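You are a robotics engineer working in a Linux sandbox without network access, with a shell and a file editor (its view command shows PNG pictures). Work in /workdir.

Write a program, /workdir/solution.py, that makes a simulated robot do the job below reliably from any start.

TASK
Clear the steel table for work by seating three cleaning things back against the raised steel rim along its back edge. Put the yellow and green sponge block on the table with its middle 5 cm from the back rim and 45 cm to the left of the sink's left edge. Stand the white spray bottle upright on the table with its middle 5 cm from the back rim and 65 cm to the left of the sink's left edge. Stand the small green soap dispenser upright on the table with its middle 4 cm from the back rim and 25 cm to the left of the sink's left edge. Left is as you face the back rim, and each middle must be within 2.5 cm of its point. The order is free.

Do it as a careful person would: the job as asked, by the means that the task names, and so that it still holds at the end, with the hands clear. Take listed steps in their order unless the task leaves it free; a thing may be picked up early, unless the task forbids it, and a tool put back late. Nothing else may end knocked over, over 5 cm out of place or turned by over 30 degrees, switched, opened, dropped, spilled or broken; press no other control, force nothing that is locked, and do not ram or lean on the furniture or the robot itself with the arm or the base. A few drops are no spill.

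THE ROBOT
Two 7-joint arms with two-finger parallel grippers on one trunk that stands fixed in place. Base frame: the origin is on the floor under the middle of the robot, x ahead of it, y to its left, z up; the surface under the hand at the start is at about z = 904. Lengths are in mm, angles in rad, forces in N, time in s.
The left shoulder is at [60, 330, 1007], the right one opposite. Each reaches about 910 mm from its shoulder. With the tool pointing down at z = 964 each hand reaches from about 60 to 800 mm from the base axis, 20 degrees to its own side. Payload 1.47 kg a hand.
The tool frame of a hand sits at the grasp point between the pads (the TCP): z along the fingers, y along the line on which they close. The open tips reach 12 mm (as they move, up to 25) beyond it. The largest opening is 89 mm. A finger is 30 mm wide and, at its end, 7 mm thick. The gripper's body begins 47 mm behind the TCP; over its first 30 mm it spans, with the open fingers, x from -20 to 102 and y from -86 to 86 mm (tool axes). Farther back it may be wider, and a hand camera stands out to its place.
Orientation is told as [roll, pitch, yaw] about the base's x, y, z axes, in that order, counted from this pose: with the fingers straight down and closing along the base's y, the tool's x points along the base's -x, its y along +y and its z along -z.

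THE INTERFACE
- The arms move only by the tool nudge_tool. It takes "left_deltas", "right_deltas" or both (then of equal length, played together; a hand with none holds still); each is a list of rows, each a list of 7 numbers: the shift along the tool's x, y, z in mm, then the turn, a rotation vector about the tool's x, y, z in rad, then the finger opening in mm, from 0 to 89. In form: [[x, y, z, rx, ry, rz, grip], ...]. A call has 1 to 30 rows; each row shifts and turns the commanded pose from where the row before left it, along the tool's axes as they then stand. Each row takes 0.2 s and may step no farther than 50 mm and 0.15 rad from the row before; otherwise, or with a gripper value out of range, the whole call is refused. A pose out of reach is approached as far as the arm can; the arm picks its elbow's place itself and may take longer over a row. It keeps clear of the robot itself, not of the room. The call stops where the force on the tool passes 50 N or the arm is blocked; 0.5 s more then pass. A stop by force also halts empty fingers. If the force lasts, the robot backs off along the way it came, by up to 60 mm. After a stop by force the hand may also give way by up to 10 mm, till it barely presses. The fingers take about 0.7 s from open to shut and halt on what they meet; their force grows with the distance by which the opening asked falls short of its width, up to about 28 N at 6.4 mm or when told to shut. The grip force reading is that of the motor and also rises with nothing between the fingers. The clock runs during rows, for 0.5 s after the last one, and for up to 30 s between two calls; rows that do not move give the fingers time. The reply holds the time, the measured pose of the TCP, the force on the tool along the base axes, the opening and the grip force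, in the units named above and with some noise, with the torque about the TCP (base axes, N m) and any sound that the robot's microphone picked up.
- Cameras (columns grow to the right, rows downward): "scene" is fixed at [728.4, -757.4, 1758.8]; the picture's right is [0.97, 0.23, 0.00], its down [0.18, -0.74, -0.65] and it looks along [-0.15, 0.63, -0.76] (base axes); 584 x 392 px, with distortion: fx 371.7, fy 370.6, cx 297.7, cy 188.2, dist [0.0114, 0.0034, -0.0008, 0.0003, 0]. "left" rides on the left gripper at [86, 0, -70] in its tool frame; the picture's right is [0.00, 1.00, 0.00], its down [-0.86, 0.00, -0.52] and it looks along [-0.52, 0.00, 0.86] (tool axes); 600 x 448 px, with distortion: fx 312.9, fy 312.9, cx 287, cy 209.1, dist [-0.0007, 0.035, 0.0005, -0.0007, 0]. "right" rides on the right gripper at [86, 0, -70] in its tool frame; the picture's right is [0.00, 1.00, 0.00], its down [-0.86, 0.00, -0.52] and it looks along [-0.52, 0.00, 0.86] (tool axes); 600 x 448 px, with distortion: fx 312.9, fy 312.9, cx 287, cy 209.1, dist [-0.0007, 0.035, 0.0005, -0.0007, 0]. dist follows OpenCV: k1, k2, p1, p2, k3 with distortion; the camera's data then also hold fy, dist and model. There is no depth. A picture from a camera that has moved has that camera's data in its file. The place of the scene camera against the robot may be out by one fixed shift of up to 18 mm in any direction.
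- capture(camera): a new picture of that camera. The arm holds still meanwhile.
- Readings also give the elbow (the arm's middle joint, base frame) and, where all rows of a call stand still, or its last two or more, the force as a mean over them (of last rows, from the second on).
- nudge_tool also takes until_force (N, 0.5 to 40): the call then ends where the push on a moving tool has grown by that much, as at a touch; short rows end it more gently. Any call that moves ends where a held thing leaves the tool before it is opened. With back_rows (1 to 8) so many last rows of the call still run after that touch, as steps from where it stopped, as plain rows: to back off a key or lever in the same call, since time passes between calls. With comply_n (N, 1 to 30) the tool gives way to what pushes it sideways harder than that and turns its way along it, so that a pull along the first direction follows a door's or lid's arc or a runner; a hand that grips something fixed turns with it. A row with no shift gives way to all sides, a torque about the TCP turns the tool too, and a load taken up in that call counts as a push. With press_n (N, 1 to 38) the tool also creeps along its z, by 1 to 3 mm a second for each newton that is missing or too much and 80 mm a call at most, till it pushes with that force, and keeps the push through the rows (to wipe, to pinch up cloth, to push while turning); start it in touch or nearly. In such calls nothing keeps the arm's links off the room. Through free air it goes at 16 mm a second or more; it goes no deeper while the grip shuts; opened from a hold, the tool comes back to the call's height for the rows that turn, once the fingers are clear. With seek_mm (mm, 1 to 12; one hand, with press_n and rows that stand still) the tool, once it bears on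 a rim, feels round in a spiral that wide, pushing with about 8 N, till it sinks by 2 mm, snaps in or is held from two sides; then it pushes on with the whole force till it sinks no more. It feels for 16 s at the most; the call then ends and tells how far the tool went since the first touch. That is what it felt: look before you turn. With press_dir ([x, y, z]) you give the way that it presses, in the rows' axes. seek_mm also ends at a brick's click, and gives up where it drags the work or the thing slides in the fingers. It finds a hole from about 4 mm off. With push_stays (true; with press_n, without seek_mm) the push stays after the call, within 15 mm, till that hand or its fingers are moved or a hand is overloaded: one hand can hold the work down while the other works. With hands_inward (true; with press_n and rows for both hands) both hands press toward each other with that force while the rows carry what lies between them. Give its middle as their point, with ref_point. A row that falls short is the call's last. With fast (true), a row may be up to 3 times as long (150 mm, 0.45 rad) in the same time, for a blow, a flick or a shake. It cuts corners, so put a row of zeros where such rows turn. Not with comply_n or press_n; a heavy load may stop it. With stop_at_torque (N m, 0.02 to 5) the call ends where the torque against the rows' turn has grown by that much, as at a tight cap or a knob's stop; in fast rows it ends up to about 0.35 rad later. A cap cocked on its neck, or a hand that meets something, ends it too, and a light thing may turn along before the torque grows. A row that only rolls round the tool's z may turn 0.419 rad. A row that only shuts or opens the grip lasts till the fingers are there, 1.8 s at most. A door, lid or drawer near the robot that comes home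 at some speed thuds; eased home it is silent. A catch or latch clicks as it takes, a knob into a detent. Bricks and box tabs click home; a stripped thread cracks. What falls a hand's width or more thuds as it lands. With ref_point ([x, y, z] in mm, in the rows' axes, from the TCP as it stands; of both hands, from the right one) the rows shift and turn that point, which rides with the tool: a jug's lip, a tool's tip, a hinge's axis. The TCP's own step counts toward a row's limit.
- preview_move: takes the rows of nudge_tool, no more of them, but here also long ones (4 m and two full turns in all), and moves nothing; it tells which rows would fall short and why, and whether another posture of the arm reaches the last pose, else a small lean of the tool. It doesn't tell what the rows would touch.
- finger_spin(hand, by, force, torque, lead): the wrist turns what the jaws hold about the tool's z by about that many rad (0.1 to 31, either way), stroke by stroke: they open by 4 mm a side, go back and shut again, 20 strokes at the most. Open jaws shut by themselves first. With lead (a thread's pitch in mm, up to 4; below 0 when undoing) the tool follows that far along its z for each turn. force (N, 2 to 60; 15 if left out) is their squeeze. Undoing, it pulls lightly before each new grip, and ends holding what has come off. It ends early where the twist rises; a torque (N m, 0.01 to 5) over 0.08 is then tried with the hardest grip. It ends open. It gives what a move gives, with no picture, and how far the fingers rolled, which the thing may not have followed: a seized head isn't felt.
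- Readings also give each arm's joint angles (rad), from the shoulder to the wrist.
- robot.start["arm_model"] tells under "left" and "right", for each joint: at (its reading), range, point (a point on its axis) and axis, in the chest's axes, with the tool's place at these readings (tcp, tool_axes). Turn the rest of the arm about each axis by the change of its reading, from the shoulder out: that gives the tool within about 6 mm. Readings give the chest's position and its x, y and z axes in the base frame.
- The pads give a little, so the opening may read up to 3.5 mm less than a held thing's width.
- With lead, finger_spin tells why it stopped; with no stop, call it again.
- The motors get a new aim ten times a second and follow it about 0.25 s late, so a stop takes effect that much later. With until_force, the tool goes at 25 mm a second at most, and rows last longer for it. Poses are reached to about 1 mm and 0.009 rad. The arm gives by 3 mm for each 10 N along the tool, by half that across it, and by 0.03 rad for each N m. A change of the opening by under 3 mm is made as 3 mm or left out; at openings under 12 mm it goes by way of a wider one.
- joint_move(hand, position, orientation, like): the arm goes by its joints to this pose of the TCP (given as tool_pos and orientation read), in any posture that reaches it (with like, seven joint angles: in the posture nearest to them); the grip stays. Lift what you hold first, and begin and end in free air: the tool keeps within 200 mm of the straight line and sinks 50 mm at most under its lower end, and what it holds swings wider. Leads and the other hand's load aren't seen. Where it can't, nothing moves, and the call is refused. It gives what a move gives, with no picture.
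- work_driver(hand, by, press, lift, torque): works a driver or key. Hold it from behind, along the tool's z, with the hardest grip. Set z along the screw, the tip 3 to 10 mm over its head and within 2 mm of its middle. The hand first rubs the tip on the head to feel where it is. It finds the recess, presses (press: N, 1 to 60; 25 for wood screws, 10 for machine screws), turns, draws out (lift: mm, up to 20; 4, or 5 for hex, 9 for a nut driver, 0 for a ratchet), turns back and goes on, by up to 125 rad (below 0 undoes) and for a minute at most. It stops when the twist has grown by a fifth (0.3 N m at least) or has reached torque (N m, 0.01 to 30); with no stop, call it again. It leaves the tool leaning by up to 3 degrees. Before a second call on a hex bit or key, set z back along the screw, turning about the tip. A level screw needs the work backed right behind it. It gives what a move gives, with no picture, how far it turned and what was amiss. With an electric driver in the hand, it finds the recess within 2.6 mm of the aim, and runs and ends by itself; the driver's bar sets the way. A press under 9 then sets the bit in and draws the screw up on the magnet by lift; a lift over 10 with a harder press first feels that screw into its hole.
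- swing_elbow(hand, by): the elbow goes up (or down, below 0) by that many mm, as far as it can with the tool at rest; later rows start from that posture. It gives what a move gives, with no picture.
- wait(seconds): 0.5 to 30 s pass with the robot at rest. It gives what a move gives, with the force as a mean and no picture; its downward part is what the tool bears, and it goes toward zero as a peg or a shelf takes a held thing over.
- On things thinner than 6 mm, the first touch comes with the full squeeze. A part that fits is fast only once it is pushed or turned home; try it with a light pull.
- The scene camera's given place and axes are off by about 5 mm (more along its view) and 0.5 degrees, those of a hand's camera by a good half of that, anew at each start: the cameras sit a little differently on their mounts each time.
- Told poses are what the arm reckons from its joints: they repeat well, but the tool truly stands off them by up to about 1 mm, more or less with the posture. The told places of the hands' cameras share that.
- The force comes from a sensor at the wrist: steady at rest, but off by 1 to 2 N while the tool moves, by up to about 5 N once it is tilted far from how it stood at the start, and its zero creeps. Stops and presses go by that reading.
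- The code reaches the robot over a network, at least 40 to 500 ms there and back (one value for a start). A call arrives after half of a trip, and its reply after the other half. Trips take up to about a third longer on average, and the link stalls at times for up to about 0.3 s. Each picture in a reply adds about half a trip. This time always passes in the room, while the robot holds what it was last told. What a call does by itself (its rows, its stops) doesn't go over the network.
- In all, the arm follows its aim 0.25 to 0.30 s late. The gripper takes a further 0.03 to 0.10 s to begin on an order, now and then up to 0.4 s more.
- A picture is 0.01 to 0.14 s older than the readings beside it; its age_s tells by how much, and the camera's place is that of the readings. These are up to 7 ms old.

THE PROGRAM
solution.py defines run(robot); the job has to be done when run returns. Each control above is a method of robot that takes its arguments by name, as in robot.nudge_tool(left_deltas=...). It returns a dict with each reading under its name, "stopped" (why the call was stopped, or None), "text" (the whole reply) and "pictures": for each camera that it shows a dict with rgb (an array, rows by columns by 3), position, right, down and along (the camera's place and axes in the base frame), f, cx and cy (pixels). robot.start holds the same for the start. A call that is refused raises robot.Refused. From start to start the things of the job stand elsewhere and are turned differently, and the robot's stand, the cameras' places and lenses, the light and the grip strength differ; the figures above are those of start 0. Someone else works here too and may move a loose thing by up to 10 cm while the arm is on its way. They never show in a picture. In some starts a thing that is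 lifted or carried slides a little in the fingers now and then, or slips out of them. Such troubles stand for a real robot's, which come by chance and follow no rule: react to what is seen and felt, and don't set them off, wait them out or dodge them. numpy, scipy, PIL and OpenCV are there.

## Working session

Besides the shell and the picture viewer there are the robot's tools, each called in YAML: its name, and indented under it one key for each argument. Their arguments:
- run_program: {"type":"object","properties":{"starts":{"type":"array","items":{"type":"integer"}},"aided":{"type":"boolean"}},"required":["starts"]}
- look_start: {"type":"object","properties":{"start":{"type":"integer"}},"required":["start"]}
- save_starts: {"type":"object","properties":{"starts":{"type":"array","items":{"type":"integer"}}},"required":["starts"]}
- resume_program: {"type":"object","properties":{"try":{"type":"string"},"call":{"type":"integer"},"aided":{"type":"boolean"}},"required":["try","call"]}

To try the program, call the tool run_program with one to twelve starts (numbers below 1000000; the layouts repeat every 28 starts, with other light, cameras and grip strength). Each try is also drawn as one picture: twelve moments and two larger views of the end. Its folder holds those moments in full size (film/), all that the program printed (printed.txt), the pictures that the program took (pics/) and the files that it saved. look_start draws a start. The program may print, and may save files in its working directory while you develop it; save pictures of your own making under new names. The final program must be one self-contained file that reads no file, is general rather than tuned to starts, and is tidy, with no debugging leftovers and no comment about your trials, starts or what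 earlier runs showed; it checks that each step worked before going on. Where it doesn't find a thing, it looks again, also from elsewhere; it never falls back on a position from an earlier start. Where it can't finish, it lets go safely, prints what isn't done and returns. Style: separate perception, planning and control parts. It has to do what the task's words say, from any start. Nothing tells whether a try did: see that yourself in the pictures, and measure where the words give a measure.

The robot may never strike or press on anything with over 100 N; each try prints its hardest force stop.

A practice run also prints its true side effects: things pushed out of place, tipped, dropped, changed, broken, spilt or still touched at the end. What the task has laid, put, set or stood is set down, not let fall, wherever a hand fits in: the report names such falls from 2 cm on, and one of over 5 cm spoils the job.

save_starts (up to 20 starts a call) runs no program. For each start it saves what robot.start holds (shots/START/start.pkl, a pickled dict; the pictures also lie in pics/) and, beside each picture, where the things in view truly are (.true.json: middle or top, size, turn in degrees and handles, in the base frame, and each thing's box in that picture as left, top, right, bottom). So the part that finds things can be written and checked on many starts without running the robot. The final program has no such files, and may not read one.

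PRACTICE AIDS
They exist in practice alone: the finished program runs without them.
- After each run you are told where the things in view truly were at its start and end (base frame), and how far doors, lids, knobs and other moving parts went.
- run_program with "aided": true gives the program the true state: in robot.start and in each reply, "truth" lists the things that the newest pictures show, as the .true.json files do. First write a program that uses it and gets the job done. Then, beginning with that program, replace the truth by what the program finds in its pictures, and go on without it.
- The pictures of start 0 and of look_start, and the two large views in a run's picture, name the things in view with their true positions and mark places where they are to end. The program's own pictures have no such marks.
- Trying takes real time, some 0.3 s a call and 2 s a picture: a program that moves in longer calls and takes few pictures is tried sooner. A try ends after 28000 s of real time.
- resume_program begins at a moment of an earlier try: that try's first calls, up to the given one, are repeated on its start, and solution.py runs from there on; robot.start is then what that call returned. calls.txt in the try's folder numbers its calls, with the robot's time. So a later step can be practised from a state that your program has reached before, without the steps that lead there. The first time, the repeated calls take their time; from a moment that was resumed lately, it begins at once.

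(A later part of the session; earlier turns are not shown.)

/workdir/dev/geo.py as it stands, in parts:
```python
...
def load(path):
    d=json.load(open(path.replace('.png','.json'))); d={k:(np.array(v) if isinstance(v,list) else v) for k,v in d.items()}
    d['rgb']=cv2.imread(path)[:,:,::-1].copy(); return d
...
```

View /workdir/v/a.png

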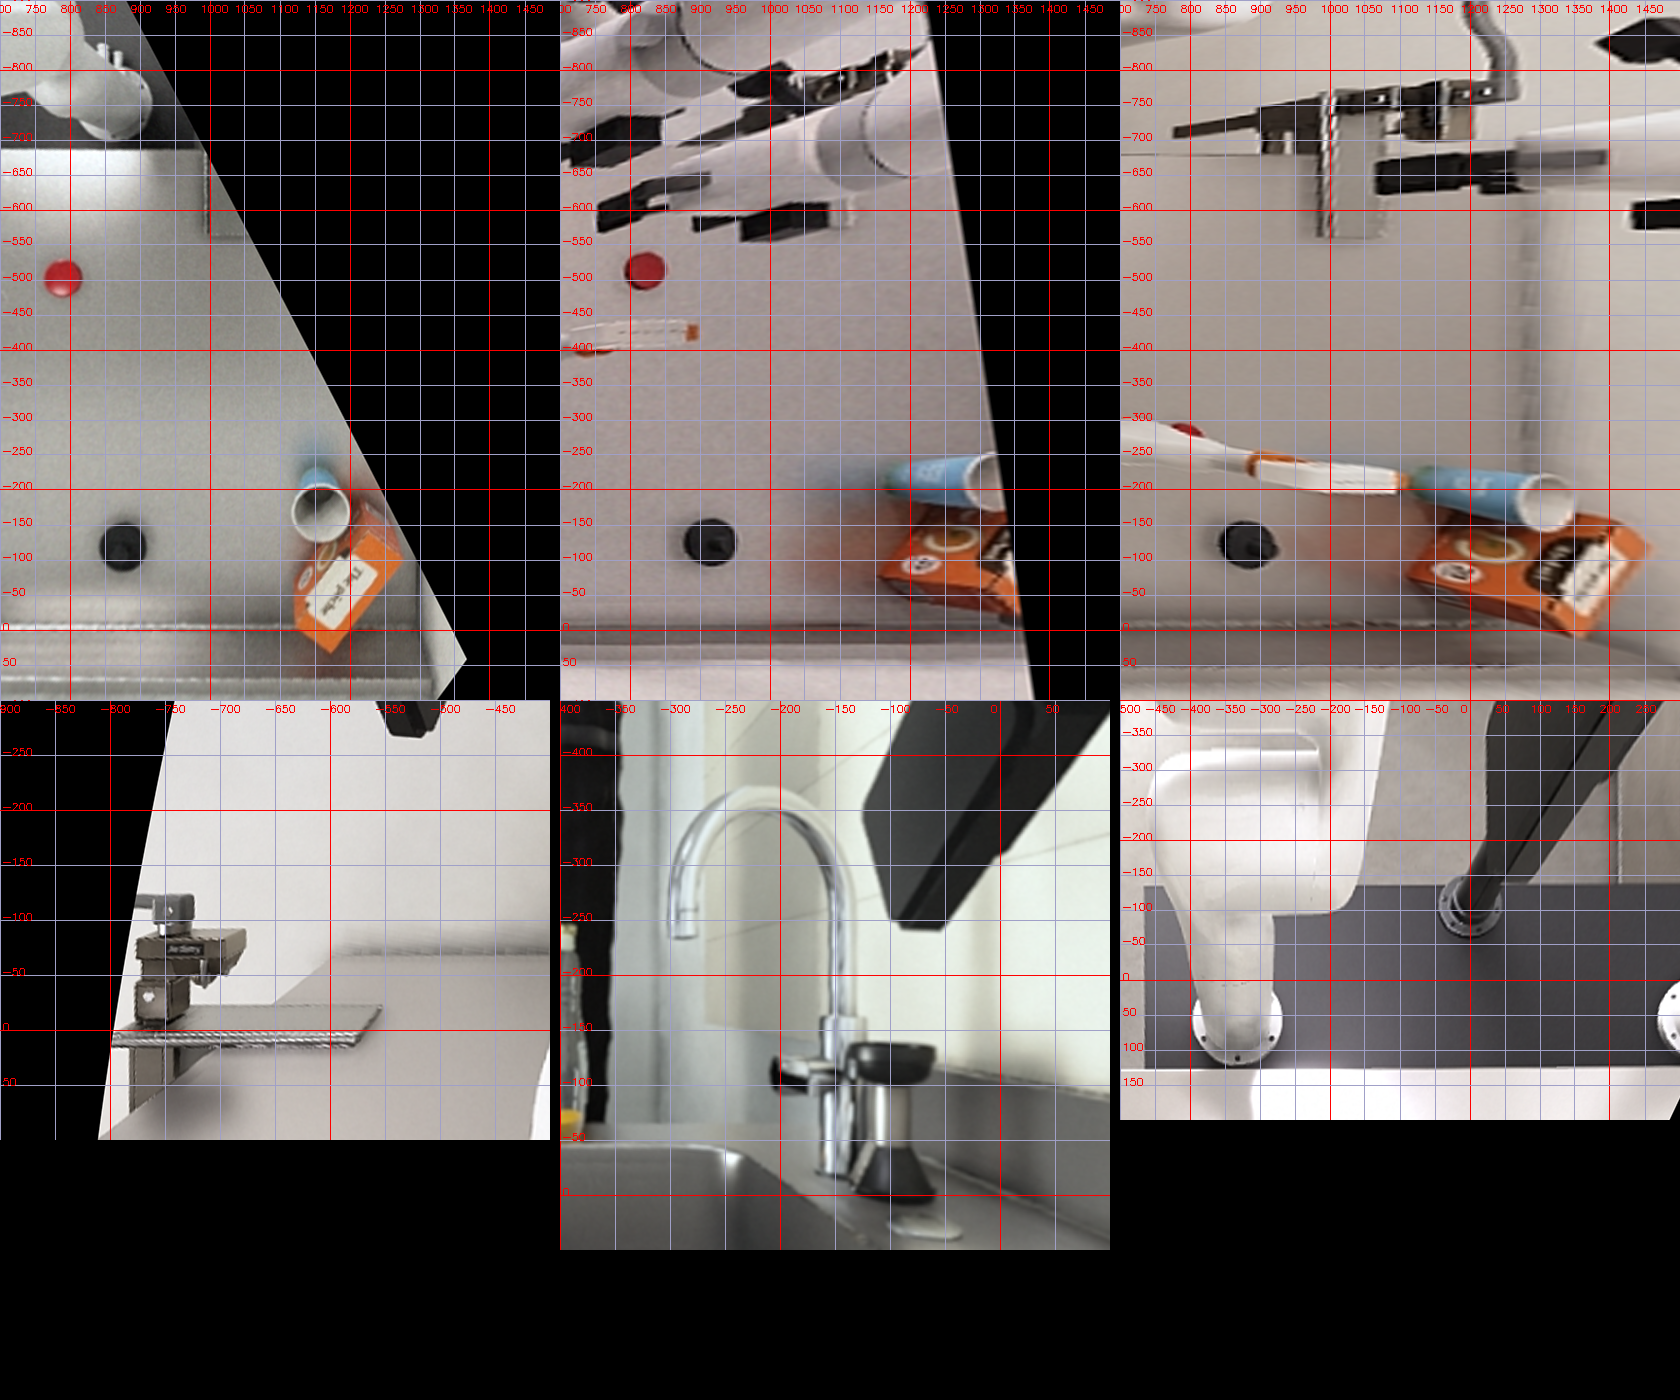

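```bash
mkdir -p /workdir/src; cd /workdir/src; cat > 00_head.py <<'E'
"""Seat a sponge, a spray bottle and a soap dispenser along the back rim of a steel table.

Parts: shapes (what things, room and robot look like), perception (pictures to poses),
planning (poses to checked tool paths), control (paths to robot calls) and the job itself.
Lengths are in mm and angles in rad, in the base frame unless said otherwise.
"""
from collections import namedtuple
from itertools import product

import cv2
import numpy as np
from scipy.spatial.transform import Rotation

TABLE_Z = 904.0
DEG = np.pi / 180
UP = np.array([0.0, 0.0, 1.0])
HANDS = ("left", "right")

E
cat > 10_shapes.py <<'E'

# ======================================================================================
# Shapes
# ======================================================================================

class Frame:
    """A rigid pose: origin p and axes R (as columns)."""

    def __init__(self, p=(0, 0, 0), R=np.eye(3)):
        self.p, self.R = np.array(p, float), np.array(R, float)

    def __mul__(self, other):
        return Frame(self.p + self.R @ other.p, self.R @ other.R)

    def inverse(self):
        return Frame(-self.R.T @ self.p, self.R.T)

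    def outward(self, points):
        return np.asarray(points, float) @ self.R.T + self.p

    def inward(self, points):
        return (np.asarray(points, float) - self.p) @ self.R

    def shifted(self, by):
        return Frame(self.p + by, self.R)

    def angle_to(self, other):
        return np.arccos(np.clip((np.sum(self.R * other.R) - 1) / 2, -1, 1))

    @property
    def yaw(self):
        return np.arctan2(self.R[1, 0], self.R[0, 0])


def turn(axis, angle):
    """The rotation about coordinate axis 0, 1 or 2."""
    R = np.eye(3)
    i, j = (axis + 1) % 3, (axis + 2) % 3
    R[i, i] = R[j, j] = np.cos(angle)
    R[j, i], R[i, j] = np.sin(angle), -np.sin(angle)
    return R


def wrap(angle):
    return (angle + np.pi) % (2 * np.pi) - np.pi


def on_table(x, y, yaw=0.0):
    return Frame((x, y, TABLE_Z), turn(2, yaw))


class Solid:
    """A union of upright prisms: rows of (x, y, half x, half y, corner radius, bottom, top)."""

    def __init__(self, prisms):
        x, y, a, b, self.radius, bottom, top = np.array(prisms, float).T
        self.middle = np.column_stack([x, y, (bottom + top) / 2])
        self.half = np.column_stack([a - self.radius, b - self.radius, (top - bottom) / 2])
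        self.low = np.array([min(x - a), min(y - b), min(bottom)])
        self.high = np.array([max(x + a), max(y + b), max(top)])

    def distance(self, points):
        """Signed distance of points, given in the solid's own frame."""
        d = np.abs(points[:, None] - self.middle) - self.half
        side = (np.hypot(np.maximum(d[..., 0], 0), np.maximum(d[..., 1], 0))
                + np.minimum(np.maximum(d[..., 0], d[..., 1]), 0) - self.radius)
        outside = np.hypot(np.maximum(side, 0), np.maximum(d[..., 2], 0))
        return (outside + np.minimum(np.maximum(side, d[..., 2]), 0)).min(axis=1)

    def touches(self, points, radii):
        near = np.all((points > self.low - radii[:, None]) & (points < self.high + radii[:, None]), axis=1)
        return near.any() and bool((self.distance(points[near]) < radii[near]).any())


def block(x0, x1, y0, y1, bottom, top):
    return (x0 + x1) / 2, (y0 + y1) / 2, (x1 - x0) / 2, (y1 - y0) / 2, 0, bottom, top


def post(x, y, radius, bottom, top):
    return x, y, radius, radius, radius, bottom, top


def ring(z, x, a, b, radius, per_corner=5):
    """Points round a level rounded rectangle."""
    angles = np.concatenate([np.linspace(k, k + 1, per_corner) for k in range(4)]) * np.pi / 2
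    signs = np.repeat([(1, 1), (-1, 1), (-1, -1), (1, -1)], per_corner, axis=0)
    xy = signs * (a - radius, b - radius) + radius * np.column_stack([np.cos(angles), np.sin(angles)])
    return np.column_stack([xy[:, 0] + x, xy[:, 1], np.full(len(xy), float(z))])


PLAIN, GREEN, YELLOW, ORANGE, MIXED = range(5)


class Shape:
    """A thing in its own frame: origin under its middle, x along its width, z up.

    It is built of parts (colour, sections); a section is (z, x, half x, half y, corner radius).
    """

    def __init__(self, parts):
        self.slabs, prisms = [], []
        for colour, sections in parts:
            for lower, upper in zip(sections, sections[1:]):
                self.slabs.append((colour, ring(*lower), ring(*upper)))
                lower, upper = np.array(lower, float), np.array(upper, float)
                count = 1 + int(np.abs(upper - lower)[1:4].max() / 4)
                for k in range(count):
                    z, x, a, b, radius = lower + (upper - lower) * (k + 0.5) / count
                    half = (upper[0] - lower[0]) / count / 2
                    prisms.append((x, 0, a, b, radius, z - half, z + half))
        self.solid = Solid(prisms)
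        self.hull = np.unique(np.vstack([r for _, *rings in self.slabs for r in rings]).round(1), axis=0)
        self.middle = np.array([(self.solid.low[0] + self.solid.high[0]) / 2, 0, self.solid.high[2] / 2])

    def lowest(self, pose):
        return pose.outward(self.hull)[:, 2].min()


SPRAY, SOAP, SPONGE = "spray bottle", "soap dispenser", "sponge"
SHAPES = {
    SPRAY: Shape([
        (PLAIN, [(0, 0, 50, 27, 27), (7, 0, 52.5, 29, 29)]),
        (MIXED, [(7, 0, 52.5, 29, 29), (45, 0, 52.5, 29, 29), (97, 0, 52.5, 29, 29)]),
        (PLAIN, [(97, 0, 52.5, 29, 29), (112, 0, 47, 27, 27), (145, 0, 29, 20, 20), (170, 0, 15.5, 14.5, 14.5),
                 (178, 0, 13, 13, 13), (207, 0, 13, 13, 13)]),
        (ORANGE, [(207, 0, 16, 16, 16), (226, 0, 16, 16, 16)]),
        (ORANGE, [(226, 0, 10.5, 10.5, 10.5), (239, 0, 10.5, 10.5, 10.5)]),
        (PLAIN, [(226, -33, 5, 12, 2), (239, -25, 14, 12, 2)]),
        (PLAIN, [(239, -13, 25, 12.5, 2), (251, 4, 41, 12.5, 2), (269, 10, 35, 12, 2)]),
        (ORANGE, [(251, 52, 6.5, 8.5, 2), (268, 52, 6.5, 8.5, 2)]),
        (ORANGE, [(199, 42, 3, 6, 1), (222, 43, 4.5, 6.5, 1), (246, 36, 5, 6.5, 1)]),
    ]),
    SOAP: Shape([
        (GREEN, [(0, 0, 37, 23, 21), (4, 0, 39, 25, 22), (33, 0, 39, 25, 22)]),
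        (MIXED, [(33, 0, 39, 25, 22), (71, 0, 39, 25, 22)]),
        (GREEN, [(71, 0, 39, 25, 22), (80, 0, 38, 24.5, 22), (92, 0, 30, 20.5, 19), (109, 0, 12.5, 12.5, 12.5),
                 (120, 0, 12.5, 12.5, 12.5)]),
        (PLAIN, [(120, 0, 15.5, 15.5, 15.5), (137, 0, 15.5, 15.5, 15.5)]),
        (PLAIN, [(137, 0, 4, 4, 4), (155, 0, 4, 4, 4)]),
        (PLAIN, [(155, 2, 13, 11.5, 6), (169, 2, 13, 11.5, 6)]),
        (PLAIN, [(155, 27, 12, 7, 2), (168, 27, 12, 7, 2)]),
        (PLAIN, [(150, 36, 3, 3, 3), (155, 36, 3, 3, 3)]),
    ]),
    SPONGE: Shape([
        (YELLOW, [(0, 0, 45, 30, 7), (24, 0, 45, 30, 7)]),
        (GREEN, [(24, 0, 45, 30, 7), (32, 0, 45, 30, 7)]),
    ]),
}

# The bench frame lies on the table where the line of the sink's left edge meets the back rim;
# its x points into the rim and its y to the left.
GOALS = {SPRAY: (-50.0, 650.0), SOAP: (-40.0, 250.0), SPONGE: (-50.0, 450.0)}
TABLE_DEPTH, TABLE_LENGTH, RIM_HEIGHT = 680.0, 1290.0, 100.0
SINK_SIZE, SINK_CORNER, SINK_BACK = 402.0, 70.0, -181.0
TABLE_TOP = Solid([block(-TABLE_DEPTH, 40, -1000, TABLE_LENGTH, -300, 0)])
BACK_RIM = Solid([block(0, 300, -1000, TABLE_LENGTH, 0, RIM_HEIGHT), block(20, 300, -1000, TABLE_LENGTH, 0, 1500)])
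FITTINGS = Solid([
    block(-1500, 40, TABLE_LENGTH, TABLE_LENGTH + 300, -300, 1500),     # side wall
    block(-320, -60, -290, -155, 0, 380),                               # tap and overflow tube
    post(-385, -440, 60, 0, 280),                                       # dish soap
    block(-800, -555, 985, 1085, 0, 18),                                # can opener: plate
    block(-900, -665, 985, 1085, -150, 170),                            # can opener: head and crank
    block(-250, 0, 1105, TABLE_LENGTH, 0, 110),                         # cup and box in the corner
])
STAND = Solid([post(-105, 0, 30, 700, 1550), post(-105, 0, 90, 1550, 1800), block(-140, 130, -470, 470, 600, 745)])


def finger_reach(opening):
    """How far the finger tips stand out beyond the TCP."""
    return np.sqrt(54.7 ** 2 - (35 - (89 - opening) / 2) ** 2) - 30


def finger_spheres(opening):
    """Spheres (x, y, z, radius) in the tool frame that fill the two fingers."""
    tip, half = finger_reach(opening), opening / 2
    one = [(x, half + 3.5, tip - 3.5, 3.5) for x in (-11.5, 0, 11.5)]
    one += [(x, half + 7, tip - back, 7) for x in (-8, 8) for back in (16, 26, 36)]
    one += [(0, half + 13, tip - 52, 13), (0, 0.72 * half + 41, tip - 78, 14)]
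    return np.array(one + [(x, -y, z, r) for x, y, z, r in one])


PALM_SPHERES = np.array(
    [(x, y, -66, 20) for x in (-17, 17) for y in (-32, 0, 32)]
    + [(0, y, z, 40) for y in (-16, 16) for z in (-95, -128)]
    + [(-38, 0, -100, 30), (90, 0, -83, 22), (62, 0, -104, 18), (0, 0, -170, 48)], float)

# Spheres (link, x, y, z, radius) of the arm when it points straight up, counted from its shoulder.
ARM_SPHERES = np.array(
    [(0, 0, 0, z, 70) for z in (-220, -150, -80)]
    + [(2, 0, y, 0, 62) for y in (-55, 0, 55)] + [(2, 0, y, 90, 55) for y in (-40, 40)] + [(2, 0, 0, 160, 55)]
    + [(3, 15, 0, 225, 55)] + [(3, 52, y, 293, 55) for y in (-60, 0, 60)]
    + [(4, 10, y, 355, 50) for y in (-45, 45)] + [(4, -25, 0, z, 50) for z in (410, 465)]
    + [(5, -25, y, 520, 42) for y in (-25, 25)] + [(5, -25, y, z, 42) for y in (-48, 48) for z in (578, 635)]
    + [(6, -25, 0, 635, 48), (6, -63, 0, 640, 48), (6, -101, 0, 632, 44), (6, -101, 0, 675, 44)], float)

E
cat > 30_plan.py <<'E'

# ======================================================================================
# Planning
# ======================================================================================

CAMERA_ON_TOP = np.diag([1.0, -1.0, -1.0])
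OPEN = 89.0
HOVER_Z = TABLE_Z + 340          # the hand passes over everything on the table at this height
STAND_OFF = 85.0                 # straight run of the hand up to a thing and away from it
CARRY_LIFT = 16.0                # things are carried just clear of the table and of flat litter
RIM_GAP = {SPRAY: 13.0, SOAP: 13.0, SPONGE: 9.0}


def tool_frame(way):
    """A waypoint is (x, y, z, heading, lean, tilt); tilt 0 points down, and the camera is on top."""
    return Frame(way[:3], turn(2, way[3]) @ turn(0, way[4]) @ turn(1, -way[5]) @ CAMERA_ON_TOP)


def waypoint(tool, near=0.0):
    """The waypoint of a tool pose, with its heading within half a turn of `near`."""
    M = tool.R @ CAMERA_ON_TOP
    heading = np.arctan2(-M[0, 1], M[1, 1])
    lean, tilt = np.arcsin(np.clip(M[2, 1], -1, 1)), np.arctan2(M[2, 0], M[2, 2])
    return np.array([*tool.p, near + wrap(heading - near), lean, tilt])


def moved(way, by):
    return np.concatenate([way[:3] + by, way[3:]])


def backed_off(way, distance):
    return moved(way, -distance * tool_frame(way).R[:, 2])


def between(start, end, step, angle_step):
    """Evenly spaced waypoints after `start`, up to `end`."""
    change = end - start
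    count = max(1, np.linalg.norm(change[:3]) / step, np.abs(change[3:]).sum() / angle_step)
    count = int(np.ceil(count))
    return [start + change * k / count for k in range(1, count + 1)]


class Arm:
    """Kinematics of one arm, and the postures that its controller takes along a tool path."""

    LIMIT_MARGIN = np.array([0.2, 0.15, 0.2, 0.1, 0.2, 0.15, 0.3])
    HOME_POSTURE = [0.0, -0.8, 0.0, 1.7, 0.0, 1.4, 0.0]

    def __init__(self, hand, start):
        model, chest = start["arm_model"][hand], Frame(start["chest position"], np.transpose(start["chest axes"]))
        self.hand, self.limits = hand, np.array(model["range"])
        self._set_axes(chest.outward(model["point"]), np.array(model["axis"]) @ chest.R.T)
        self.tool = chest * Frame(model["tcp"], np.transpose(model["tool_axes"]))
        self.tool, _, _, points, axes = self.forward(-np.array(model["at"]))
        self._set_axes(points, axes)
        self.shoulder = self.points[1]
        wrist = self.tool.inward(self.points[5])
        self.wrist_back, self.wrist_aside = -wrist[2], np.hypot(*wrist[:2])
        self.span = sum(np.linalg.norm(self.points[i] - self.points[3]) for i in (1, 5))
        self.home = np.array([400.0, 0.9 * self.shoulder[1], TABLE_Z + 510, 0, 0, 48 * DEG])

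    def _set_axes(self, points, axes):
        self.points, self.axes = points, axes / np.linalg.norm(axes, axis=1)[:, None]
        self.cross = np.array([np.cross(np.eye(3), axis) for axis in self.axes])
        self.cross2 = self.cross @ self.cross

    def forward(self, q):
        """The tool pose, each link's rotation and shift, and each joint's point and axis."""
        turns = np.eye(3) + np.sin(q)[:, None, None] * self.cross + (1 - np.cos(q))[:, None, None] * self.cross2
        R, t, points = np.empty((8, 3, 3)), np.zeros((8, 3)), np.empty((7, 3))
        R[0] = np.eye(3)
        for i in range(7):
            points[i] = R[i] @ self.points[i] + t[i]
            R[i + 1] = R[i] @ turns[i]
            t[i + 1] = points[i] - R[i + 1] @ self.points[i]
        return Frame(t[7], R[7]) * self.tool, R, t, points, np.einsum("nij,nj->ni", R[:7], self.axes)

    def step_to(self, q, target):
        """The posture after the least joint motion to a nearby tool pose; None if there is none."""
        for _ in range(8):
            tool, _, _, points, axes = self.forward(q)
            E = target.R @ tool.R.T
            error = np.concatenate([(target.p - tool.p) / 1000, (E - E.T)[[2, 0, 1], [1, 2, 0]] / 2])
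            if np.abs(error[:3]).max() < 5e-4 and np.abs(error[3:]).max() < 2e-3:
                return q
            lever = (tool.p - points) / 1000
            sweep = axes[:, [1, 2, 0]] * lever[:, [2, 0, 1]] - axes[:, [2, 0, 1]] * lever[:, [1, 2, 0]]
            J = np.hstack([sweep, axes]).T
            q = q + J.T @ np.linalg.solve(J @ J.T + 1e-4 * np.eye(6), error)
        return None

    def follow(self, q, tools):
        """The postures along tool poses; None where the arm stretches, jerks or nears a joint limit."""
        low = np.minimum(self.limits[:, 0] + self.LIMIT_MARGIN, q - 0.02)
        high = np.maximum(self.limits[:, 1] - self.LIMIT_MARGIN, q + 0.02)
        postures = []
        for tool in tools:
            after = self.step_to(q, tool)
            if after is None or np.any(after < low) or np.any(after > high) or np.abs(after - q).max() > 0.6:
                return None
            q = after
            postures.append(q)
        return postures

    def home_posture(self):
        q = np.array(self.HOME_POSTURE)
        for way in between(waypoint(self.forward(q)[0]), self.home, 25, 0.1):
            q = self.step_to(q, tool_frame(way))
        return q

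    def spheres(self, q, opening):
        """Centres and radii of the spheres that fill the arm (first) and its hand."""
        tool, R, t, _, _ = self.forward(q)
        link = ARM_SPHERES[:, 0].astype(int)
        arm = np.einsum("nij,nj->ni", R[link], ARM_SPHERES[:, 1:4] + self.shoulder) + t[link]
        hand = np.vstack([PALM_SPHERES, finger_spheres(opening)])
        return np.vstack([arm, tool.outward(hand[:, :3])]), np.concatenate([ARM_SPHERES[:, 4], hand[:, 3]])

    def strain(self, positions, directions):
        """A cost of tool poses that grows as the arm stretches, folds or reaches backward."""
        to_shoulder = self.shoulder - (positions - self.wrist_back * directions)
        along = np.sum(to_shoulder * directions, axis=-1)
        across = np.sqrt(np.maximum(np.sum(to_shoulder ** 2, axis=-1) - along ** 2, 0))
        wrist = np.hypot(along, across - self.wrist_aside)
        outward = (positions - self.shoulder)[..., :2]
        forward = np.sum(outward * directions[..., :2], axis=-1) / np.linalg.norm(outward, axis=-1)
        cost = (np.maximum(wrist - 560, 0) / 50) ** 2 + (np.maximum(340 - wrist, 0) / 70) ** 2
        cost = cost + 5 * np.maximum(0.3 - forward, 0) ** 2
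        return np.where((wrist > self.span - 7) | (wrist < 170), np.inf, cost)


class World:
    """What stands where: the bench frame, the job's things, litter and the arms' postures."""

    def __init__(self, arms):
        self.arms, self.bench, self.things, self.litter, self.postures = arms, None, {}, [], {}

    def with_thing(self, name, pose):
        other = World(self.arms)
        other.bench, other.litter, other.postures = self.bench, self.litter, self.postures
        other.things = {**self.things, name: pose}
        return other

    def miss(self, name):
        """How far a thing's middle is from its goal; infinite if it does not stand as it should."""
        pose = self.things.get(name)
        if pose is None or pose.R[2, 2] < 0.95:
            return np.inf
        return np.linalg.norm(self.bench.inward(pose.outward(SHAPES[name].middle))[:2] - GOALS[name])

    def obstacles(self, skip=None):
        """Triples (solid, pose, margin)."""
        found = [(STAND, Frame(), 20)]
        if self.bench is not None:
            found += [(TABLE_TOP, self.bench, 1), (BACK_RIM, self.bench, 4), (FITTINGS, self.bench, 15)]
        found += [(SHAPES[name].solid, pose, 12) for name, pose in self.things.items() if name != skip]
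        return found + [(Solid([post(0, 0, r, 0, h)]), on_table(x, y), 4) for x, y, r, h in self.litter]

    def hits(self, points, radii, skip=None):
        return any(solid.touches(pose.inward(points), radii + margin) for solid, pose, margin in self.obstacles(skip))

    def arm_is_clear(self, arm, postures, opening, skip=None):
        """Whether an arm keeps off the room, itself and the other arm; only its hand may near `skip`."""
        spheres = [arm.spheres(q, opening) for q in postures]
        centres, radii = np.array([c for c, _ in spheres]), spheres[0][1]
        if self.hits(centres.reshape(-1, 3), np.tile(radii, len(postures)), skip):
            return False
        links = len(ARM_SPHERES)
        if skip in self.things:
            points = self.things[skip].inward(centres[:, :links].reshape(-1, 3))
            if SHAPES[skip].solid.touches(points, np.tile(radii[:links], len(postures)) + 10):
                return False
        upper, lower = np.flatnonzero(ARM_SPHERES[:, 0] <= 2), np.arange(links - 6, len(radii))
        gaps = np.linalg.norm(centres[:, upper, None] - centres[:, None, lower], axis=-1)
        if (gaps < radii[upper, None] + radii[lower] + 10).any():
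            return False
        other = next(hand for hand in HANDS if hand != arm.hand)
        other_centres, other_radii = self.arms[other].spheres(self.postures[other], OPEN)
        large, other_large = radii > 12, other_radii > 12
        gaps = np.linalg.norm(centres[:, large, None] - other_centres[other_large], axis=-1)
        return not (gaps < radii[large, None] + other_radii[other_large] + 35).any()

    def load_is_clear(self, arm, postures, name, poses):
        """Whether a carried thing keeps off everything but the table's top."""
        hull = SHAPES[name].hull[::2]
        points = np.array([pose.outward(hull) for pose in poses])
        for solid, pose, margin in self.obstacles(name):
            flat = pose.inward(points.reshape(-1, 3))
            if solid is not TABLE_TOP and solid.touches(flat, np.full(len(flat), 1.5 * margin)):
                return False
        upper = np.flatnonzero(ARM_SPHERES[:, 0] <= 5)
        for q, cloud in zip(postures, points):
            centres, radii = arm.spheres(q, OPEN)
            if (np.linalg.norm(cloud[:, None] - centres[upper], axis=-1) < radii[upper] + 10).any():
                return False
        return True

    def trace(self, arm, q, ways, opening, skip=None, load=None):
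        """The posture at the end of a path, or None if it is not safe. `load` is the pose of `skip` in the tool."""
        for start, end in zip(ways, ways[1:]):
            tools = [tool_frame(way) for way in between(start, end, 22, 0.1)]
            postures = arm.follow(q, tools)
            if postures is None:
                return None
            if load is None:
                if not self.arm_is_clear(arm, postures, opening, skip):
                    return None
            else:
                bare = self.with_thing(skip, None)
                del bare.things[skip]
                if not (bare.arm_is_clear(arm, postures, opening)
                        and bare.load_is_clear(arm, postures, skip, [tool * load for tool in tools])):
                    return None
            q = postures[-1]
        return q

    def route(self, arm, q, start, end, opening):
        """A safe way for the empty hand: (waypoints from start to end, last posture), or None."""
        def overhead(way):
            inward = (arm.shoulder - way[:3]) * (1, 1, 0)
            inward /= np.linalg.norm(inward)
            if way[2] > HOVER_Z:
                return [[]]
            return [[moved(way, pull * inward + rise * UP)] for rise, pull in (
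                (HOVER_Z - way[2], 0), (HOVER_Z - way[2], 70), (100, 0), (100, 90), (HOVER_Z - way[2], 160),
                (HOVER_Z - way[2] + 60, -60))] + [[]]

        swings = [[]] + [[np.array([arm.shoulder[0] + 480, y, HOVER_Z + 30, end[3], 0, min(end[5], 50 * DEG)])]
                         for y in (0.5 * arm.shoulder[1], arm.shoulder[1])]
        for swing, leave, arrive in product(swings, overhead(start), overhead(end)):
            ways = [start] + leave + swing + arrive + [end]
            last = self.trace(arm, q, ways, opening)
            if last is not None:
                return ways, last
        return None


# A grasp holds the tool at `seat` in the thing's frame. The hand comes in `dip` lower with `opening`;
# once the jaws have shut to `width`, the thing is at `load` in the tool's frame.
Grasp = namedtuple("Grasp", "seat dip opening width load cost")


def fits(name, tool, opening, margin, run=STAND_OFF):
    """Whether the hand keeps off a thing on its straight run up to `tool` (in the thing's frame)."""
    hand = np.vstack([PALM_SPHERES, finger_spheres(opening)])
    backs = np.arange(0, run + 1, 6.0)
    points = np.vstack([tool.outward(hand[:, :3] - back * UP) for back in backs])
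    return not SHAPES[name].solid.touches(points, np.tile(hand[:, 3], len(backs)) + margin)


def neck_grasps(name, height, dip, width, tilts):
    """Grasps from the side on a bottle's neck, clear of its trigger or pump."""
    grasps = []
    for heading, (tilt, cost) in product(np.arange(-150, 151, 15) * DEG, tilts):
        seat = tool_frame(backed_off(np.array([0, 0, height, heading, 0, tilt * DEG]), 9))
        if fits(name, seat.shifted(-dip * UP), 66, 3.5):
            grasps.append(Grasp(seat, dip, 66.0, width, seat.inverse(), cost))
    return grasps


def sponge_grasps():
    """Grasps across the sponge's width; skewed or leaning ones reach farther but cost more."""
    grasps = []
    for side, tilt, back, skew, lean in product((0, np.pi), (10, 25, 38, 48, 56, 62), (0, 16),
                                                (0, -10, 10, -18, 18), (0, -10, 10)):
        if lean and (not back or not skew):
            continue
        way = np.array([0, 0, 0, side, lean * DEG, tilt * DEG])
        tips = [(x, y * (g / 2 + 7), finger_reach(g)) for x in (-15, 15) for y in (-1, 1) for g in (OPEN, 50)]
        way[2] = 4 - tool_frame(way).outward(tips)[:, 2].min()
        way[0] = -np.cos(side) * (back + 8 * np.sin(tilt * DEG))
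        held = tool_frame(way)
        seat = Frame(R=turn(2, skew * DEG)) * held
        cost = back / 25 + (skew / 11) ** 2 + 0.5 * abs(lean) + max(tilt - 50, 0) / 12
        grasps.append(Grasp(seat, 0.0, OPEN, 52.0, held.inverse(), cost))
    return grasps


GRASPS = {
    SPRAY: neck_grasps(SPRAY, 187, 12, 28, [(78, 0), (68, 0.6), (88, 0.4)]),
    SOAP: neck_grasps(SOAP, 127, 0, 31, [(70, 0), (60, 0.5), (78, 0.3)]),
    SPONGE: sponge_grasps(),
}

# A move: the arm goes by `reach` to the stand-off of `entry`, takes the thing at `seat`,
# follows `carry` and sets it down at `place`, where its pose is `target`.
Move = namedtuple("Move", "name arm grasp reach entry seat carry place target final")


class Planner:
    """Finds the next pick-and-place: arm, grasp, way across the table and place."""

    TRIES = 60

    def __init__(self, world):
        self.world, self.picks = world, {}

    def goal_pose(self, name, yaw, spare=0.0):
        """The pose at the goal, drawn back as far as the thing needs to clear the rim, and that distance."""
        bench, shape = self.world.bench, SHAPES[name]
        R = turn(2, yaw - bench.yaw)
        foot = (shape.hull[shape.hull[:, 2] < RIM_HEIGHT] - shape.middle) @ R.T
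        x, y = GOALS[name]
        back = max(x + foot[:, 0].max() + RIM_GAP[name], spare)
        return bench * Frame((np.array([x - back, y, 0]) - R @ shape.middle) * (1, 1, 0), R), back

    @staticmethod
    def strains(arm, name, pose, held=False):
        """The arm's strain for each grasp of a thing at a pose."""
        tools = [g.load.inverse() if held else g.seat for g in GRASPS[name]]
        positions, directions = np.array([t.p for t in tools]), np.array([t.R[:, 2] for t in tools])
        return arm.strain(pose.outward(positions), directions @ pose.R.T)

    def goal_targets(self, name):
        """Pairs (cost, pose): near the point and flat against the rim is best."""
        targets = []
        for yaw in np.arange(0, 360, 10) * DEG + self.world.bench.yaw:
            pose, back = self.goal_pose(name, yaw)
            askew = abs(np.cos(yaw - self.world.bench.yaw)) * (name != SPONGE)
            if back < 17:
                targets.append(((back / 8) ** 2 + 2 * askew, pose))
            if back < 4:
                targets.append((2 + 2 * askew, self.goal_pose(name, yaw, 8)[0]))
        return targets

    def options(self, name, targets):
        """Rows (cost, arm, grasp index, target) within reach at both ends, cheapest first."""
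        pose, rows = self.world.things[name], []
        own = np.array([g.cost for g in GRASPS[name]])
        for arm in self.world.arms.values():
            picking = own + self.strains(arm, name, pose)
            for extra, target in targets:
                costs = picking + self.strains(arm, name, target, held=True) + extra + 0.4 * pose.angle_to(target)
                rows += [(costs[i], arm, i, target) for i in np.flatnonzero(np.isfinite(costs))]
        return sorted(rows, key=lambda row: row[0])

    def pick(self, name, arm, grasp):
        """(reach, entry, seat, posture at the seat) from the arm's home, or None."""
        world, pose = self.world, self.world.things[name]
        seat = waypoint(pose * grasp.seat, np.arctan2(*(pose.p - arm.shoulder)[1::-1]))
        entry = moved(seat, -grasp.dip * pose.R[:, 2])
        before = backed_off(entry, STAND_OFF)
        hand = np.vstack([PALM_SPHERES, finger_spheres(grasp.opening)])
        if any(world.hits(tool_frame(way).outward(hand[:, :3]), hand[:, 3], name) for way in (entry, before)):
            return None
        found = world.route(arm, world.postures[arm.hand], arm.home, before, grasp.opening)
        q = found and world.trace(arm, found[1], [before, entry, seat], grasp.opening, name)
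        return None if q is None else (found[0], entry, seat, q)

    def carries(self, name, seat, place):
        """Ways from seat to place: low and straight, low round things, and last over low things."""
        bench = self.world.bench
        for lift in (CARRY_LIFT, 3 * CARRY_LIFT):
            start, end = moved(seat, lift * UP), moved(place, lift * UP)
            last = moved(end, -45 * bench.R[:, 0])
            yield [start, last, end]
            yield [start, np.r_[start[:3], last[3:]], last, end]
            yield [start, np.r_[last[:3], start[3:]], last, end]
            spots = [bench.outward((x, y, 0)) for x in (-110, -220, -330, -440, -550) for y in range(100, 1000, 110)]
            lengths = [np.linalg.norm((s - start[:3])[:2]) + np.linalg.norm((s - last[:3])[:2]) for s in spots]
            for index in np.argsort(lengths)[:14]:
                for share in (0.5, 0.0, 1.0):
                    via = start + share * (last - start)
                    via[:2] = spots[index][:2]
                    yield [start, via, last, end]

    def carry(self, name, arm, q, seat, place, grasp, load):
        """A safe way for the held thing from seat to place from which the hand can leave, or None."""
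        world = self.world
        after = world.with_thing(name, tool_frame(place) * load)
        hull = SHAPES[name].hull[::3]
        tries = 0
        for ways in self.carries(name, seat, place):
            tools = [tool_frame(w) for a, b in zip(ways, ways[1:]) for w in between(a, b, 25, 0.2)]
            points = np.vstack([(tool * load).outward(hull) for tool in tools])
            if world.hits(points, np.full(len(points), 2.0), name):
                continue
            end = world.trace(arm, q, [seat] + ways + [place], grasp.width, name, load)
            away = backed_off(place, STAND_OFF)
            end = None if end is None else after.trace(arm, end, [place, away], grasp.width + 14, name)
            if end is not None and after.route(arm, end, away, arm.home, grasp.width + 14):
                return ways
            tries += 1
            if tries == 8:
                break
        return None

    def move(self, name, targets, final, tries):
        """The cheapest safe move of a thing to one of the targets, or None."""
        world, failures = self.world, {}
        for _, arm, index, target in self.options(name, targets):
            grasp, key = GRASPS[name][index], (name, arm.hand, index)
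            if self.picks.get(key, ()) is None or failures.get(key, 0) >= 2:
                continue
            tool = target * grasp.load.inverse()
            hand = np.vstack([PALM_SPHERES, finger_spheres(grasp.width + 14)])
            points = target.outward(SHAPES[name].hull)
            if world.hits(tool.outward(hand[:, :3]), hand[:, 3], name) or world.hits(
                    points[points[:, 2] > TABLE_Z + 3], np.zeros(np.sum(points[:, 2] > TABLE_Z + 3)), name):
                continue
            tries -= 1
            if tries < 0:
                return None
            if key not in self.picks:
                self.picks[key] = self.pick(name, arm, grasp)
                if self.picks[key] is None:
                    continue
            reach, entry, seat, q = self.picks[key]
            place = waypoint(tool, np.arctan2(*(target.p - arm.shoulder)[1::-1]))
            carry = self.carry(name, arm, q, seat, place, grasp, grasp.load)
            if carry is not None:
                return Move(name, arm, grasp, reach, entry, seat, carry, place, target, final)
            failures[key] = failures.get(key, 0) + 1
        return None

    def direct(self, name, tries=TRIES):
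        return self.move(name, self.goal_targets(name), True, tries)

    def staged(self, name):
        """A move to a free spot from which the thing can be taken anew and brought to its goal."""
        world, ranked = self.world, []
        arms, pose = world.arms.values(), world.things[name]
        own = np.array([g.cost for g in GRASPS[name]])
        goals = self.goal_targets(name)
        first = {arm: own + self.strains(arm, name, pose) for arm in arms}
        second = {arm: own + np.min([cost + self.strains(arm, name, target, held=True) for cost, target in goals], axis=0)
                  for arm in arms}
        others = [other.p for key, other in world.things.items() if key != name]
        for x, y, yaw in product((-200, -290, -380, -470), range(130, 900, 90), np.arange(0, 360, 30) * DEG):
            spot = world.bench * Frame((x, y, 0), turn(2, yaw))
            if min([np.linalg.norm(spot.p - p) for p in others], default=np.inf) < 170:
                continue
            there = {arm: self.strains(arm, name, spot) for arm in arms}
            cost = sum(min(np.min(step[arm] + there[arm]) for arm in arms) for step in (first, second))
            if np.isfinite(cost):
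                ranked.append((cost + np.linalg.norm(spot.p - pose.p) / 250 + 0.4 * pose.angle_to(spot), spot))
        for _, spot in sorted(ranked, key=lambda row: row[0])[:25]:
            move = self.move(name, [(0.0, spot)], False, 10)
            if move and Planner(world.with_thing(name, spot)).direct(name, 12):
                return move
        return None

    def next_move(self, pending):
        """The move to make now, the tallest thing first, or None."""
        for search in (self.direct, self.staged):
            for name in pending:
                move = search(name)
                if move:
                    return move
        return None

E
cd ..; cat > dev/tplan.py <<'E'
import sys,time,json,pickle
exec(''.join(open(f'src/{n}.py').read() for n in ('00_head','10_shapes','30_plan')))
np.set_printoptions(precision=2,suppress=True,linewidth=200)
def truth_world(s):
    d=pickle.load(open(f'shots/{s}/start.pkl','rb')); t={}
    for c in ['scene','left','right']:
        for x in json.load(open(f'shots/{s}/pics/000_{c}.true.json'))['things']: t[x['name']]=x
    arms={h:Arm(h,d) for h in HANDS}; w=World(arms)
    T=t['steel table top']['top']; w.bench=on_table(T[0]+340,T[1]-470)
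    for n in SHAPES:
        c=t[n]['centre']; w.things[n]=on_table(c[0],c[1]-3*(n==SPRAY),np.pi/2)
    w.litter=[(T[0]+220,T[1]+410,37,30)]
    if 'red jar lid' in t: w.litter.append((*t['red jar lid']['centre'][:2],27,7))
    w.postures={h:a.home_posture() for h,a in arms.items()}
    return w
def solve(w,verbose=True):
    pending=list(SHAPES); n=0
    while pending and n<7:
        t0=time.time(); m=Planner(w).next_move(pending); n+=1
        if m is None:
            print('   FAIL',pending,round(time.time()-t0,1),[w.things[k].p[:2].round() for k in pending]); return False
        w=w.with_thing(m.name,m.target)
        if verbose: print('  ',m.name[:6],m.arm.hand[0],'final' if m.final else 'STAGE','seat',m.seat[:3].round(),np.degrees(m.seat[3:]).round(),'place',m.place[:3].round(),np.degrees(m.place[3:4]).round(),'yaw',round(np.degrees(m.target.yaw)),'via',len(m.reach),len(m.carry),'lift',round(m.carry[0][2]-m.seat[2]),'miss %.0f'%w.miss(m.name),'cost %.1f'%m.grasp.cost,'t %.1f'%(time.time()-t0))
        if m.final: pending.remove(m.name)
    return True
if __name__=='__main__':
    print({n:len(g) for n,g in GRASPS.items()})
    for n in (SPRAY,SOAP): print([(round(np.degrees(waypoint(g.seat)[3])),round(np.degrees(waypoint(g.seat)[5]))) for g in GRASPS[n] if waypoint(g.seat)[3]>-0.01])
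    for s in map(int,sys.argv[1:]):
        w=truth_world(s); print(s,w.bench.p[:2]); solve(w)
    print(w.postures)
E
export OMP_NUM_THREADS=1; timeout 550 python3 dev/tplan.py 0 1 2 3 4 5 6 7
```

```text
{'spray bottle': 53, 'soap dispenser': 53, 'sponge': 216}
[(0, 78), (0, 68), (0, 88), (15, 78), (15, 68), (15, 88), (30, 78), (30, 68), (30, 88), (45, 78), (45, 68), (45, 88), (60, 78), (60, 68), (60, 88), (75, 78), (75, 68), (75, 88), (90, 78), (90, 68), (90, 88), (105, 78), (105, 88), (120, 88), (135, 88), (150, 78), (150, 68), (150, 88)]
[(0, 70), (0, 60), (0, 78), (15, 70), (15, 60), (15, 78), (30, 70), (30, 60), (30, 78), (45, 70), (45, 60), (45, 78), (60, 70), (60, 60), (60, 78), (75, 70), (75, 60), (75, 78), (90, 70), (90, 60), (90, 78), (105, 78), (120, 78), (135, 70), (135, 78), (150, 70), (150, 60), (150, 78)]
0 [ 880. -490.]
   FAIL ['spray bottle', 'soap dispenser', 'sponge'] 46.1 [array([506., 174.]), array([ 461., -301.]), array([ 615., -109.])]
1 [ 830. -440.]
   FAIL ['spray bottle', 'soap dispenser', 'sponge'] 53.7 [array([202., 268.]), array([233., -33.]), array([355.,  91.])]
2 [ 930. -340.]
   FAIL ['spray bottle', 'soap dispenser', 'sponge'] 17.0 [array([640., 237.]), array([497.,  32.]), array([ 783., -123.])]
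3 [ 830. -340.]
   FAIL ['spray bottle', 'soap dispenser', 'sponge'] 47.5 [array([446., 460.]), array([534.,  19.]), array([258., 418.])]
4 [ 880. -490.]
   FAIL ['spray bottle', 'soap dispenser', 'sponge'] 43.3 [array([722., 149.]), array([ 627., -228.]), array([542.,   3.])]
5 [ 930. -490.]
   FAIL ['spray bottle', 'soap dispenser', 'sponge'] 36.7 [array([614., -53.]), array([ 316., -456.]), array([ 553., -418.])]
6 [ 830. -240.]
   FAIL ['spray bottle', 'soap dispenser', 'sponge'] 39.1 [array([396., 439.]), array([331., -15.]), array([706., 148.])]
7 [ 830. -440.]
   FAIL ['spray bottle', 'soap dispenser', 'sponge'] 55.7 [array([631., 225.]), array([ 569., -280.]), array([188., -62.])]
{'left': array([-0.02, -0.66,  0.08,  1.65, -0.  ,  1.31,  0.06]), 'right': array([-0.02, -0.66,  0.08,  1.65, -0.  ,  1.31,  0.06])}
```

```bash
cd /workdir; sed -i 's/, post(-105, 0, 90, 1550, 1800), block(-140, 130, -470, 470, 600, 745)\])/, post(-105, 0, 90, 1550, 1800)])/' src/10_shapes.py; export OMP_NUM_THREADS=1; (timeout 280 python3 dev/tplan.py 0 1 2 3 4 5 6 > v/p1.txt &  timeout 280 python3 dev/tplan.py 7 8 9 10 11 12 13 > v/p2.txt; wait); cat v/p1.txt v/p2.txt | grep -v '^\[(\|^{'
```

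```text
0 [ 880. -490.]
   spray  l final seat [ 500.  168. 1093.] [45.  0. 78.] place [ 822.  152. 1093.] [35.] yaw 80 via 4 3 lift 16 miss 0 cost 0.0 t 0.4
   soap d r final seat [ 459. -309. 1034.] [75.  0. 70.] place [ 832. -247. 1034.] [55.] yaw 70 via 3 3 lift 16 miss 4 cost 0.0 t 0.1
   sponge r final seat [ 615. -115.  934.] [90.  0. 48.] place [820. -40. 934.] [-0.] yaw 0 via 3 3 lift 16 miss 4 cost 0.0 t 0.1
1 [ 830. -440.]
   soap d r final seat [ 239.  -39. 1036.] [135.   0.  60.] place [ 783. -186. 1036.] [-35.] yaw -80 via 3 3 lift 16 miss 1 cost 0.5 t 12.3
   spray  r final seat [ 200.  259. 1093.] [75.  0. 78.] place [ 770.  201. 1093.] [45.] yaw 60 via 3 3 lift 16 miss 2 cost 0.0 t 3.9
   sponge r final seat [355.  85. 934.] [90.  0. 48.] place [772.   5. 934.] [60.] yaw 60 via 3 3 lift 16 miss 5 cost 0.0 t 0.1
2 [ 930. -340.]
   spray  l final seat [ 631.  235. 1093.] [15.  0. 78.] place [ 871.  305. 1093.] [15.] yaw 90 via 4 3 lift 16 miss 0 cost 0.0 t 0.2
   FAIL ['soap dispenser', 'sponge'] 108.9 [array([497.,  32.]), array([ 783., -123.])]
3 [ 830. -340.]
   spray  l final seat [ 442.  468. 1093.] [-60.   0.  78.] place [ 776.  315. 1093.] [-60.] yaw 90 via 4 3 lift 16 miss 0 cost 0.0 t 0.1
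   soap d r final seat [ 530.   12. 1034.] [60.  0. 70.] place [ 786.  -97. 1034.] [60.] yaw 90 via 3 3 lift 16 miss 0 cost 0.0 t 0.1
   sponge r final seat [258. 411. 933.] [90.  0. 56.] place [772. 104. 933.] [60.] yaw 60 via 3 3 lift 16 miss 5 cost 0.5 t 0.1
4 [ 880. -490.]
   spray  l final seat [ 713.  151. 1093.] [-15.   0.  78.] place [ 821.  159. 1093.] [-15.] yaw 90 via 3 3 lift 16 miss 0 cost 0.0 t 0.1
   soap d r final seat [ 621. -234. 1034.] [45.  0. 70.] place [ 834. -246. 1034.] [45.] yaw 90 via 3 3 lift 16 miss 0 cost 0.0 t 0.1
   sponge r final seat [542.  -3. 934.] [90.  0. 48.] place [820. -40. 934.] [-0.] yaw 0 via 3 3 lift 16 miss 4 cost 0.0 t 0.1
5 [ 930. -490.]
   spray  l final seat [ 605.  -55. 1093.] [15.  0. 78.] place [ 871.  155. 1093.] [15.] yaw 90 via 4 3 lift 16 miss 0 cost 0.0 t 2.3
   soap d r final seat [ 310. -462. 1034.] [45.  0. 70.] place [ 883. -245. 1034.] [35.] yaw 80 via 3 4 lift 16 miss 1 cost 0.0 t 0.1
   sponge r final seat [ 553. -411.  932.] [-90.   0.  62.] place [869. -40. 932.] [-0.] yaw 180 via 3 3 lift 16 miss 4 cost 1.0 t 1.4
6 [ 830. -240.]
   spray  l final seat [ 392.  447. 1093.] [-60.   0.  78.] place [ 775.  414. 1093.] [-50.] yaw 100 via 4 3 lift 16 miss 0 cost 0.0 t 0.1
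   soap d r final seat [ 323.  -15. 1036.] [ 0.  0. 60.] place [ 782.   10. 1036.] [0.] yaw 90 via 4 3 lift 16 miss 0 cost 0.5 t 2.6
   sponge l final seat [706. 153. 935.] [-90.   0.  38.] place [773. 214. 935.] [-60.] yaw 120 via 3 3 lift 16 miss 5 cost 0.0 t 0.2
7 [ 830. -440.]
   spray  l final seat [ 627.  233. 1093.] [-60.   0.  78.] place [ 776.  215. 1093.] [-60.] yaw 90 via 3 3 lift 16 miss 0 cost 0.0 t 0.1
   soap d r final seat [ 565. -287. 1034.] [60.  0. 70.] place [ 786. -197. 1034.] [60.] yaw 90 via 3 3 lift 16 miss 0 cost 0.0 t 0.1
   sponge l final seat [188. -59. 935.] [-90.   0.  25.] place [773.  10. 935.] [-0.] yaw 180 via 3 3 lift 16 miss 4 cost 0.0 t 0.1
8 [ 830. -540.]
   spray  r final seat [ 645.  144. 1093.] [30.  0. 78.] place [ 772.  103. 1093.] [30.] yaw 90 via 3 3 lift 16 miss 0 cost 0.0 t 0.6
   soap d r final seat [ 646. -426. 1034.] [-45.   0.  70.] place [ 784. -284. 1034.] [-45.] yaw 90 via 3 3 lift 16 miss 0 cost 0.0 t 0.1
   sponge r final seat [360.  88. 934.] [90.  0. 48.] place [772. -95. 934.] [60.] yaw 60 via 3 3 lift 16 miss 5 cost 0.0 t 0.1
9 [ 830. -440.]
   spray  l final seat [ 244.  167. 1094.] [60.  0. 68.] place [ 773.  202. 1094.] [40.] yaw 70 via 4 3 lift 16 miss 0 cost 0.6 t 2.7
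   soap d r final seat [ 460. -259. 1034.] [75.  0. 70.] place [ 786. -198. 1034.] [65.] yaw 80 via 3 3 lift 16 miss 1 cost 0.0 t 0.1
   sponge l final seat [ 216. -150.  935.] [-90.   0.  38.] place [771.  10. 935.] [-0.] yaw 180 via 3 3 lift 16 miss 4 cost 0.0 t 0.1
10 [ 930. -540.]
   soap d r final seat [ 827. -358. 1034.] [15.  0. 70.] place [ 882. -292. 1034.] [15.] yaw 90 via 3 3 lift 16 miss 0 cost 0.0 t 7.2
   sponge r final seat [478. -87. 933.] [90.  0. 56.] place [869. -90. 933.] [0.] yaw 0 via 3 3 lift 16 miss 4 cost 0.5 t 6.2
   FAIL ['spray bottle'] 54.1 [array([404., 162.])]
11 [ 830. -540.]
   spray  r final seat [ 454.  199. 1091.] [30.  0. 88.] place [ 772.  103. 1091.] [30.] yaw 90 via 3 3 lift 16 miss 0 cost 0.4 t 1.5
   soap d r final seat [ 521. -192. 1033.] [-45.   0.  78.] place [ 784. -284. 1033.] [-45.] yaw 90 via 4 3 lift 16 miss 0 cost 0.3 t 0.2
   sponge r final seat [ 391. -176.  935.] [90.  0. 38.] place [773. -94. 935.] [60.] yaw 60 via 3 3 lift 16 miss 5 cost 0.0 t 0.1
12 [ 880. -490.]
   spray  l final seat [ 398.  344. 1093.] [75.  0. 78.] place [ 816.  153. 1093.] [35.] yaw 50 via 4 3 lift 16 miss 5 cost 0.0 t 0.5
   soap d r final seat [ 405. -168. 1034.] [-45.   0.  70.] place [ 833. -235. 1034.] [-35.] yaw 100 via 4 3 lift 16 miss 1 cost 0.0 t 0.1
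   sponge r final seat [312.  -2. 934.] [100.   0.  48.] place [820. -40. 934.] [-0.] yaw 0 via 3 3 lift 16 miss 4 cost 0.8 t 0.1
13 [ 880. -390.]
   spray  l final seat [ 528.  384. 1093.] [-60.   0.  78.] place [ 825.  264. 1093.] [-50.] yaw 100 via 4 3 lift 16 miss 0 cost 0.0 t 0.1
   soap d r final seat [ 528. -305. 1034.] [60.  0. 70.] place [ 834. -146. 1034.] [50.] yaw 80 via 3 3 lift 16 miss 1 cost 0.0 t 0.1
   sponge l final seat [442. -39. 934.] [-90.   0.  48.] place [820.  60. 934.] [-0.] yaw 180 via 3 3 lift 16 miss 4 cost 0.0 t 0.1
```

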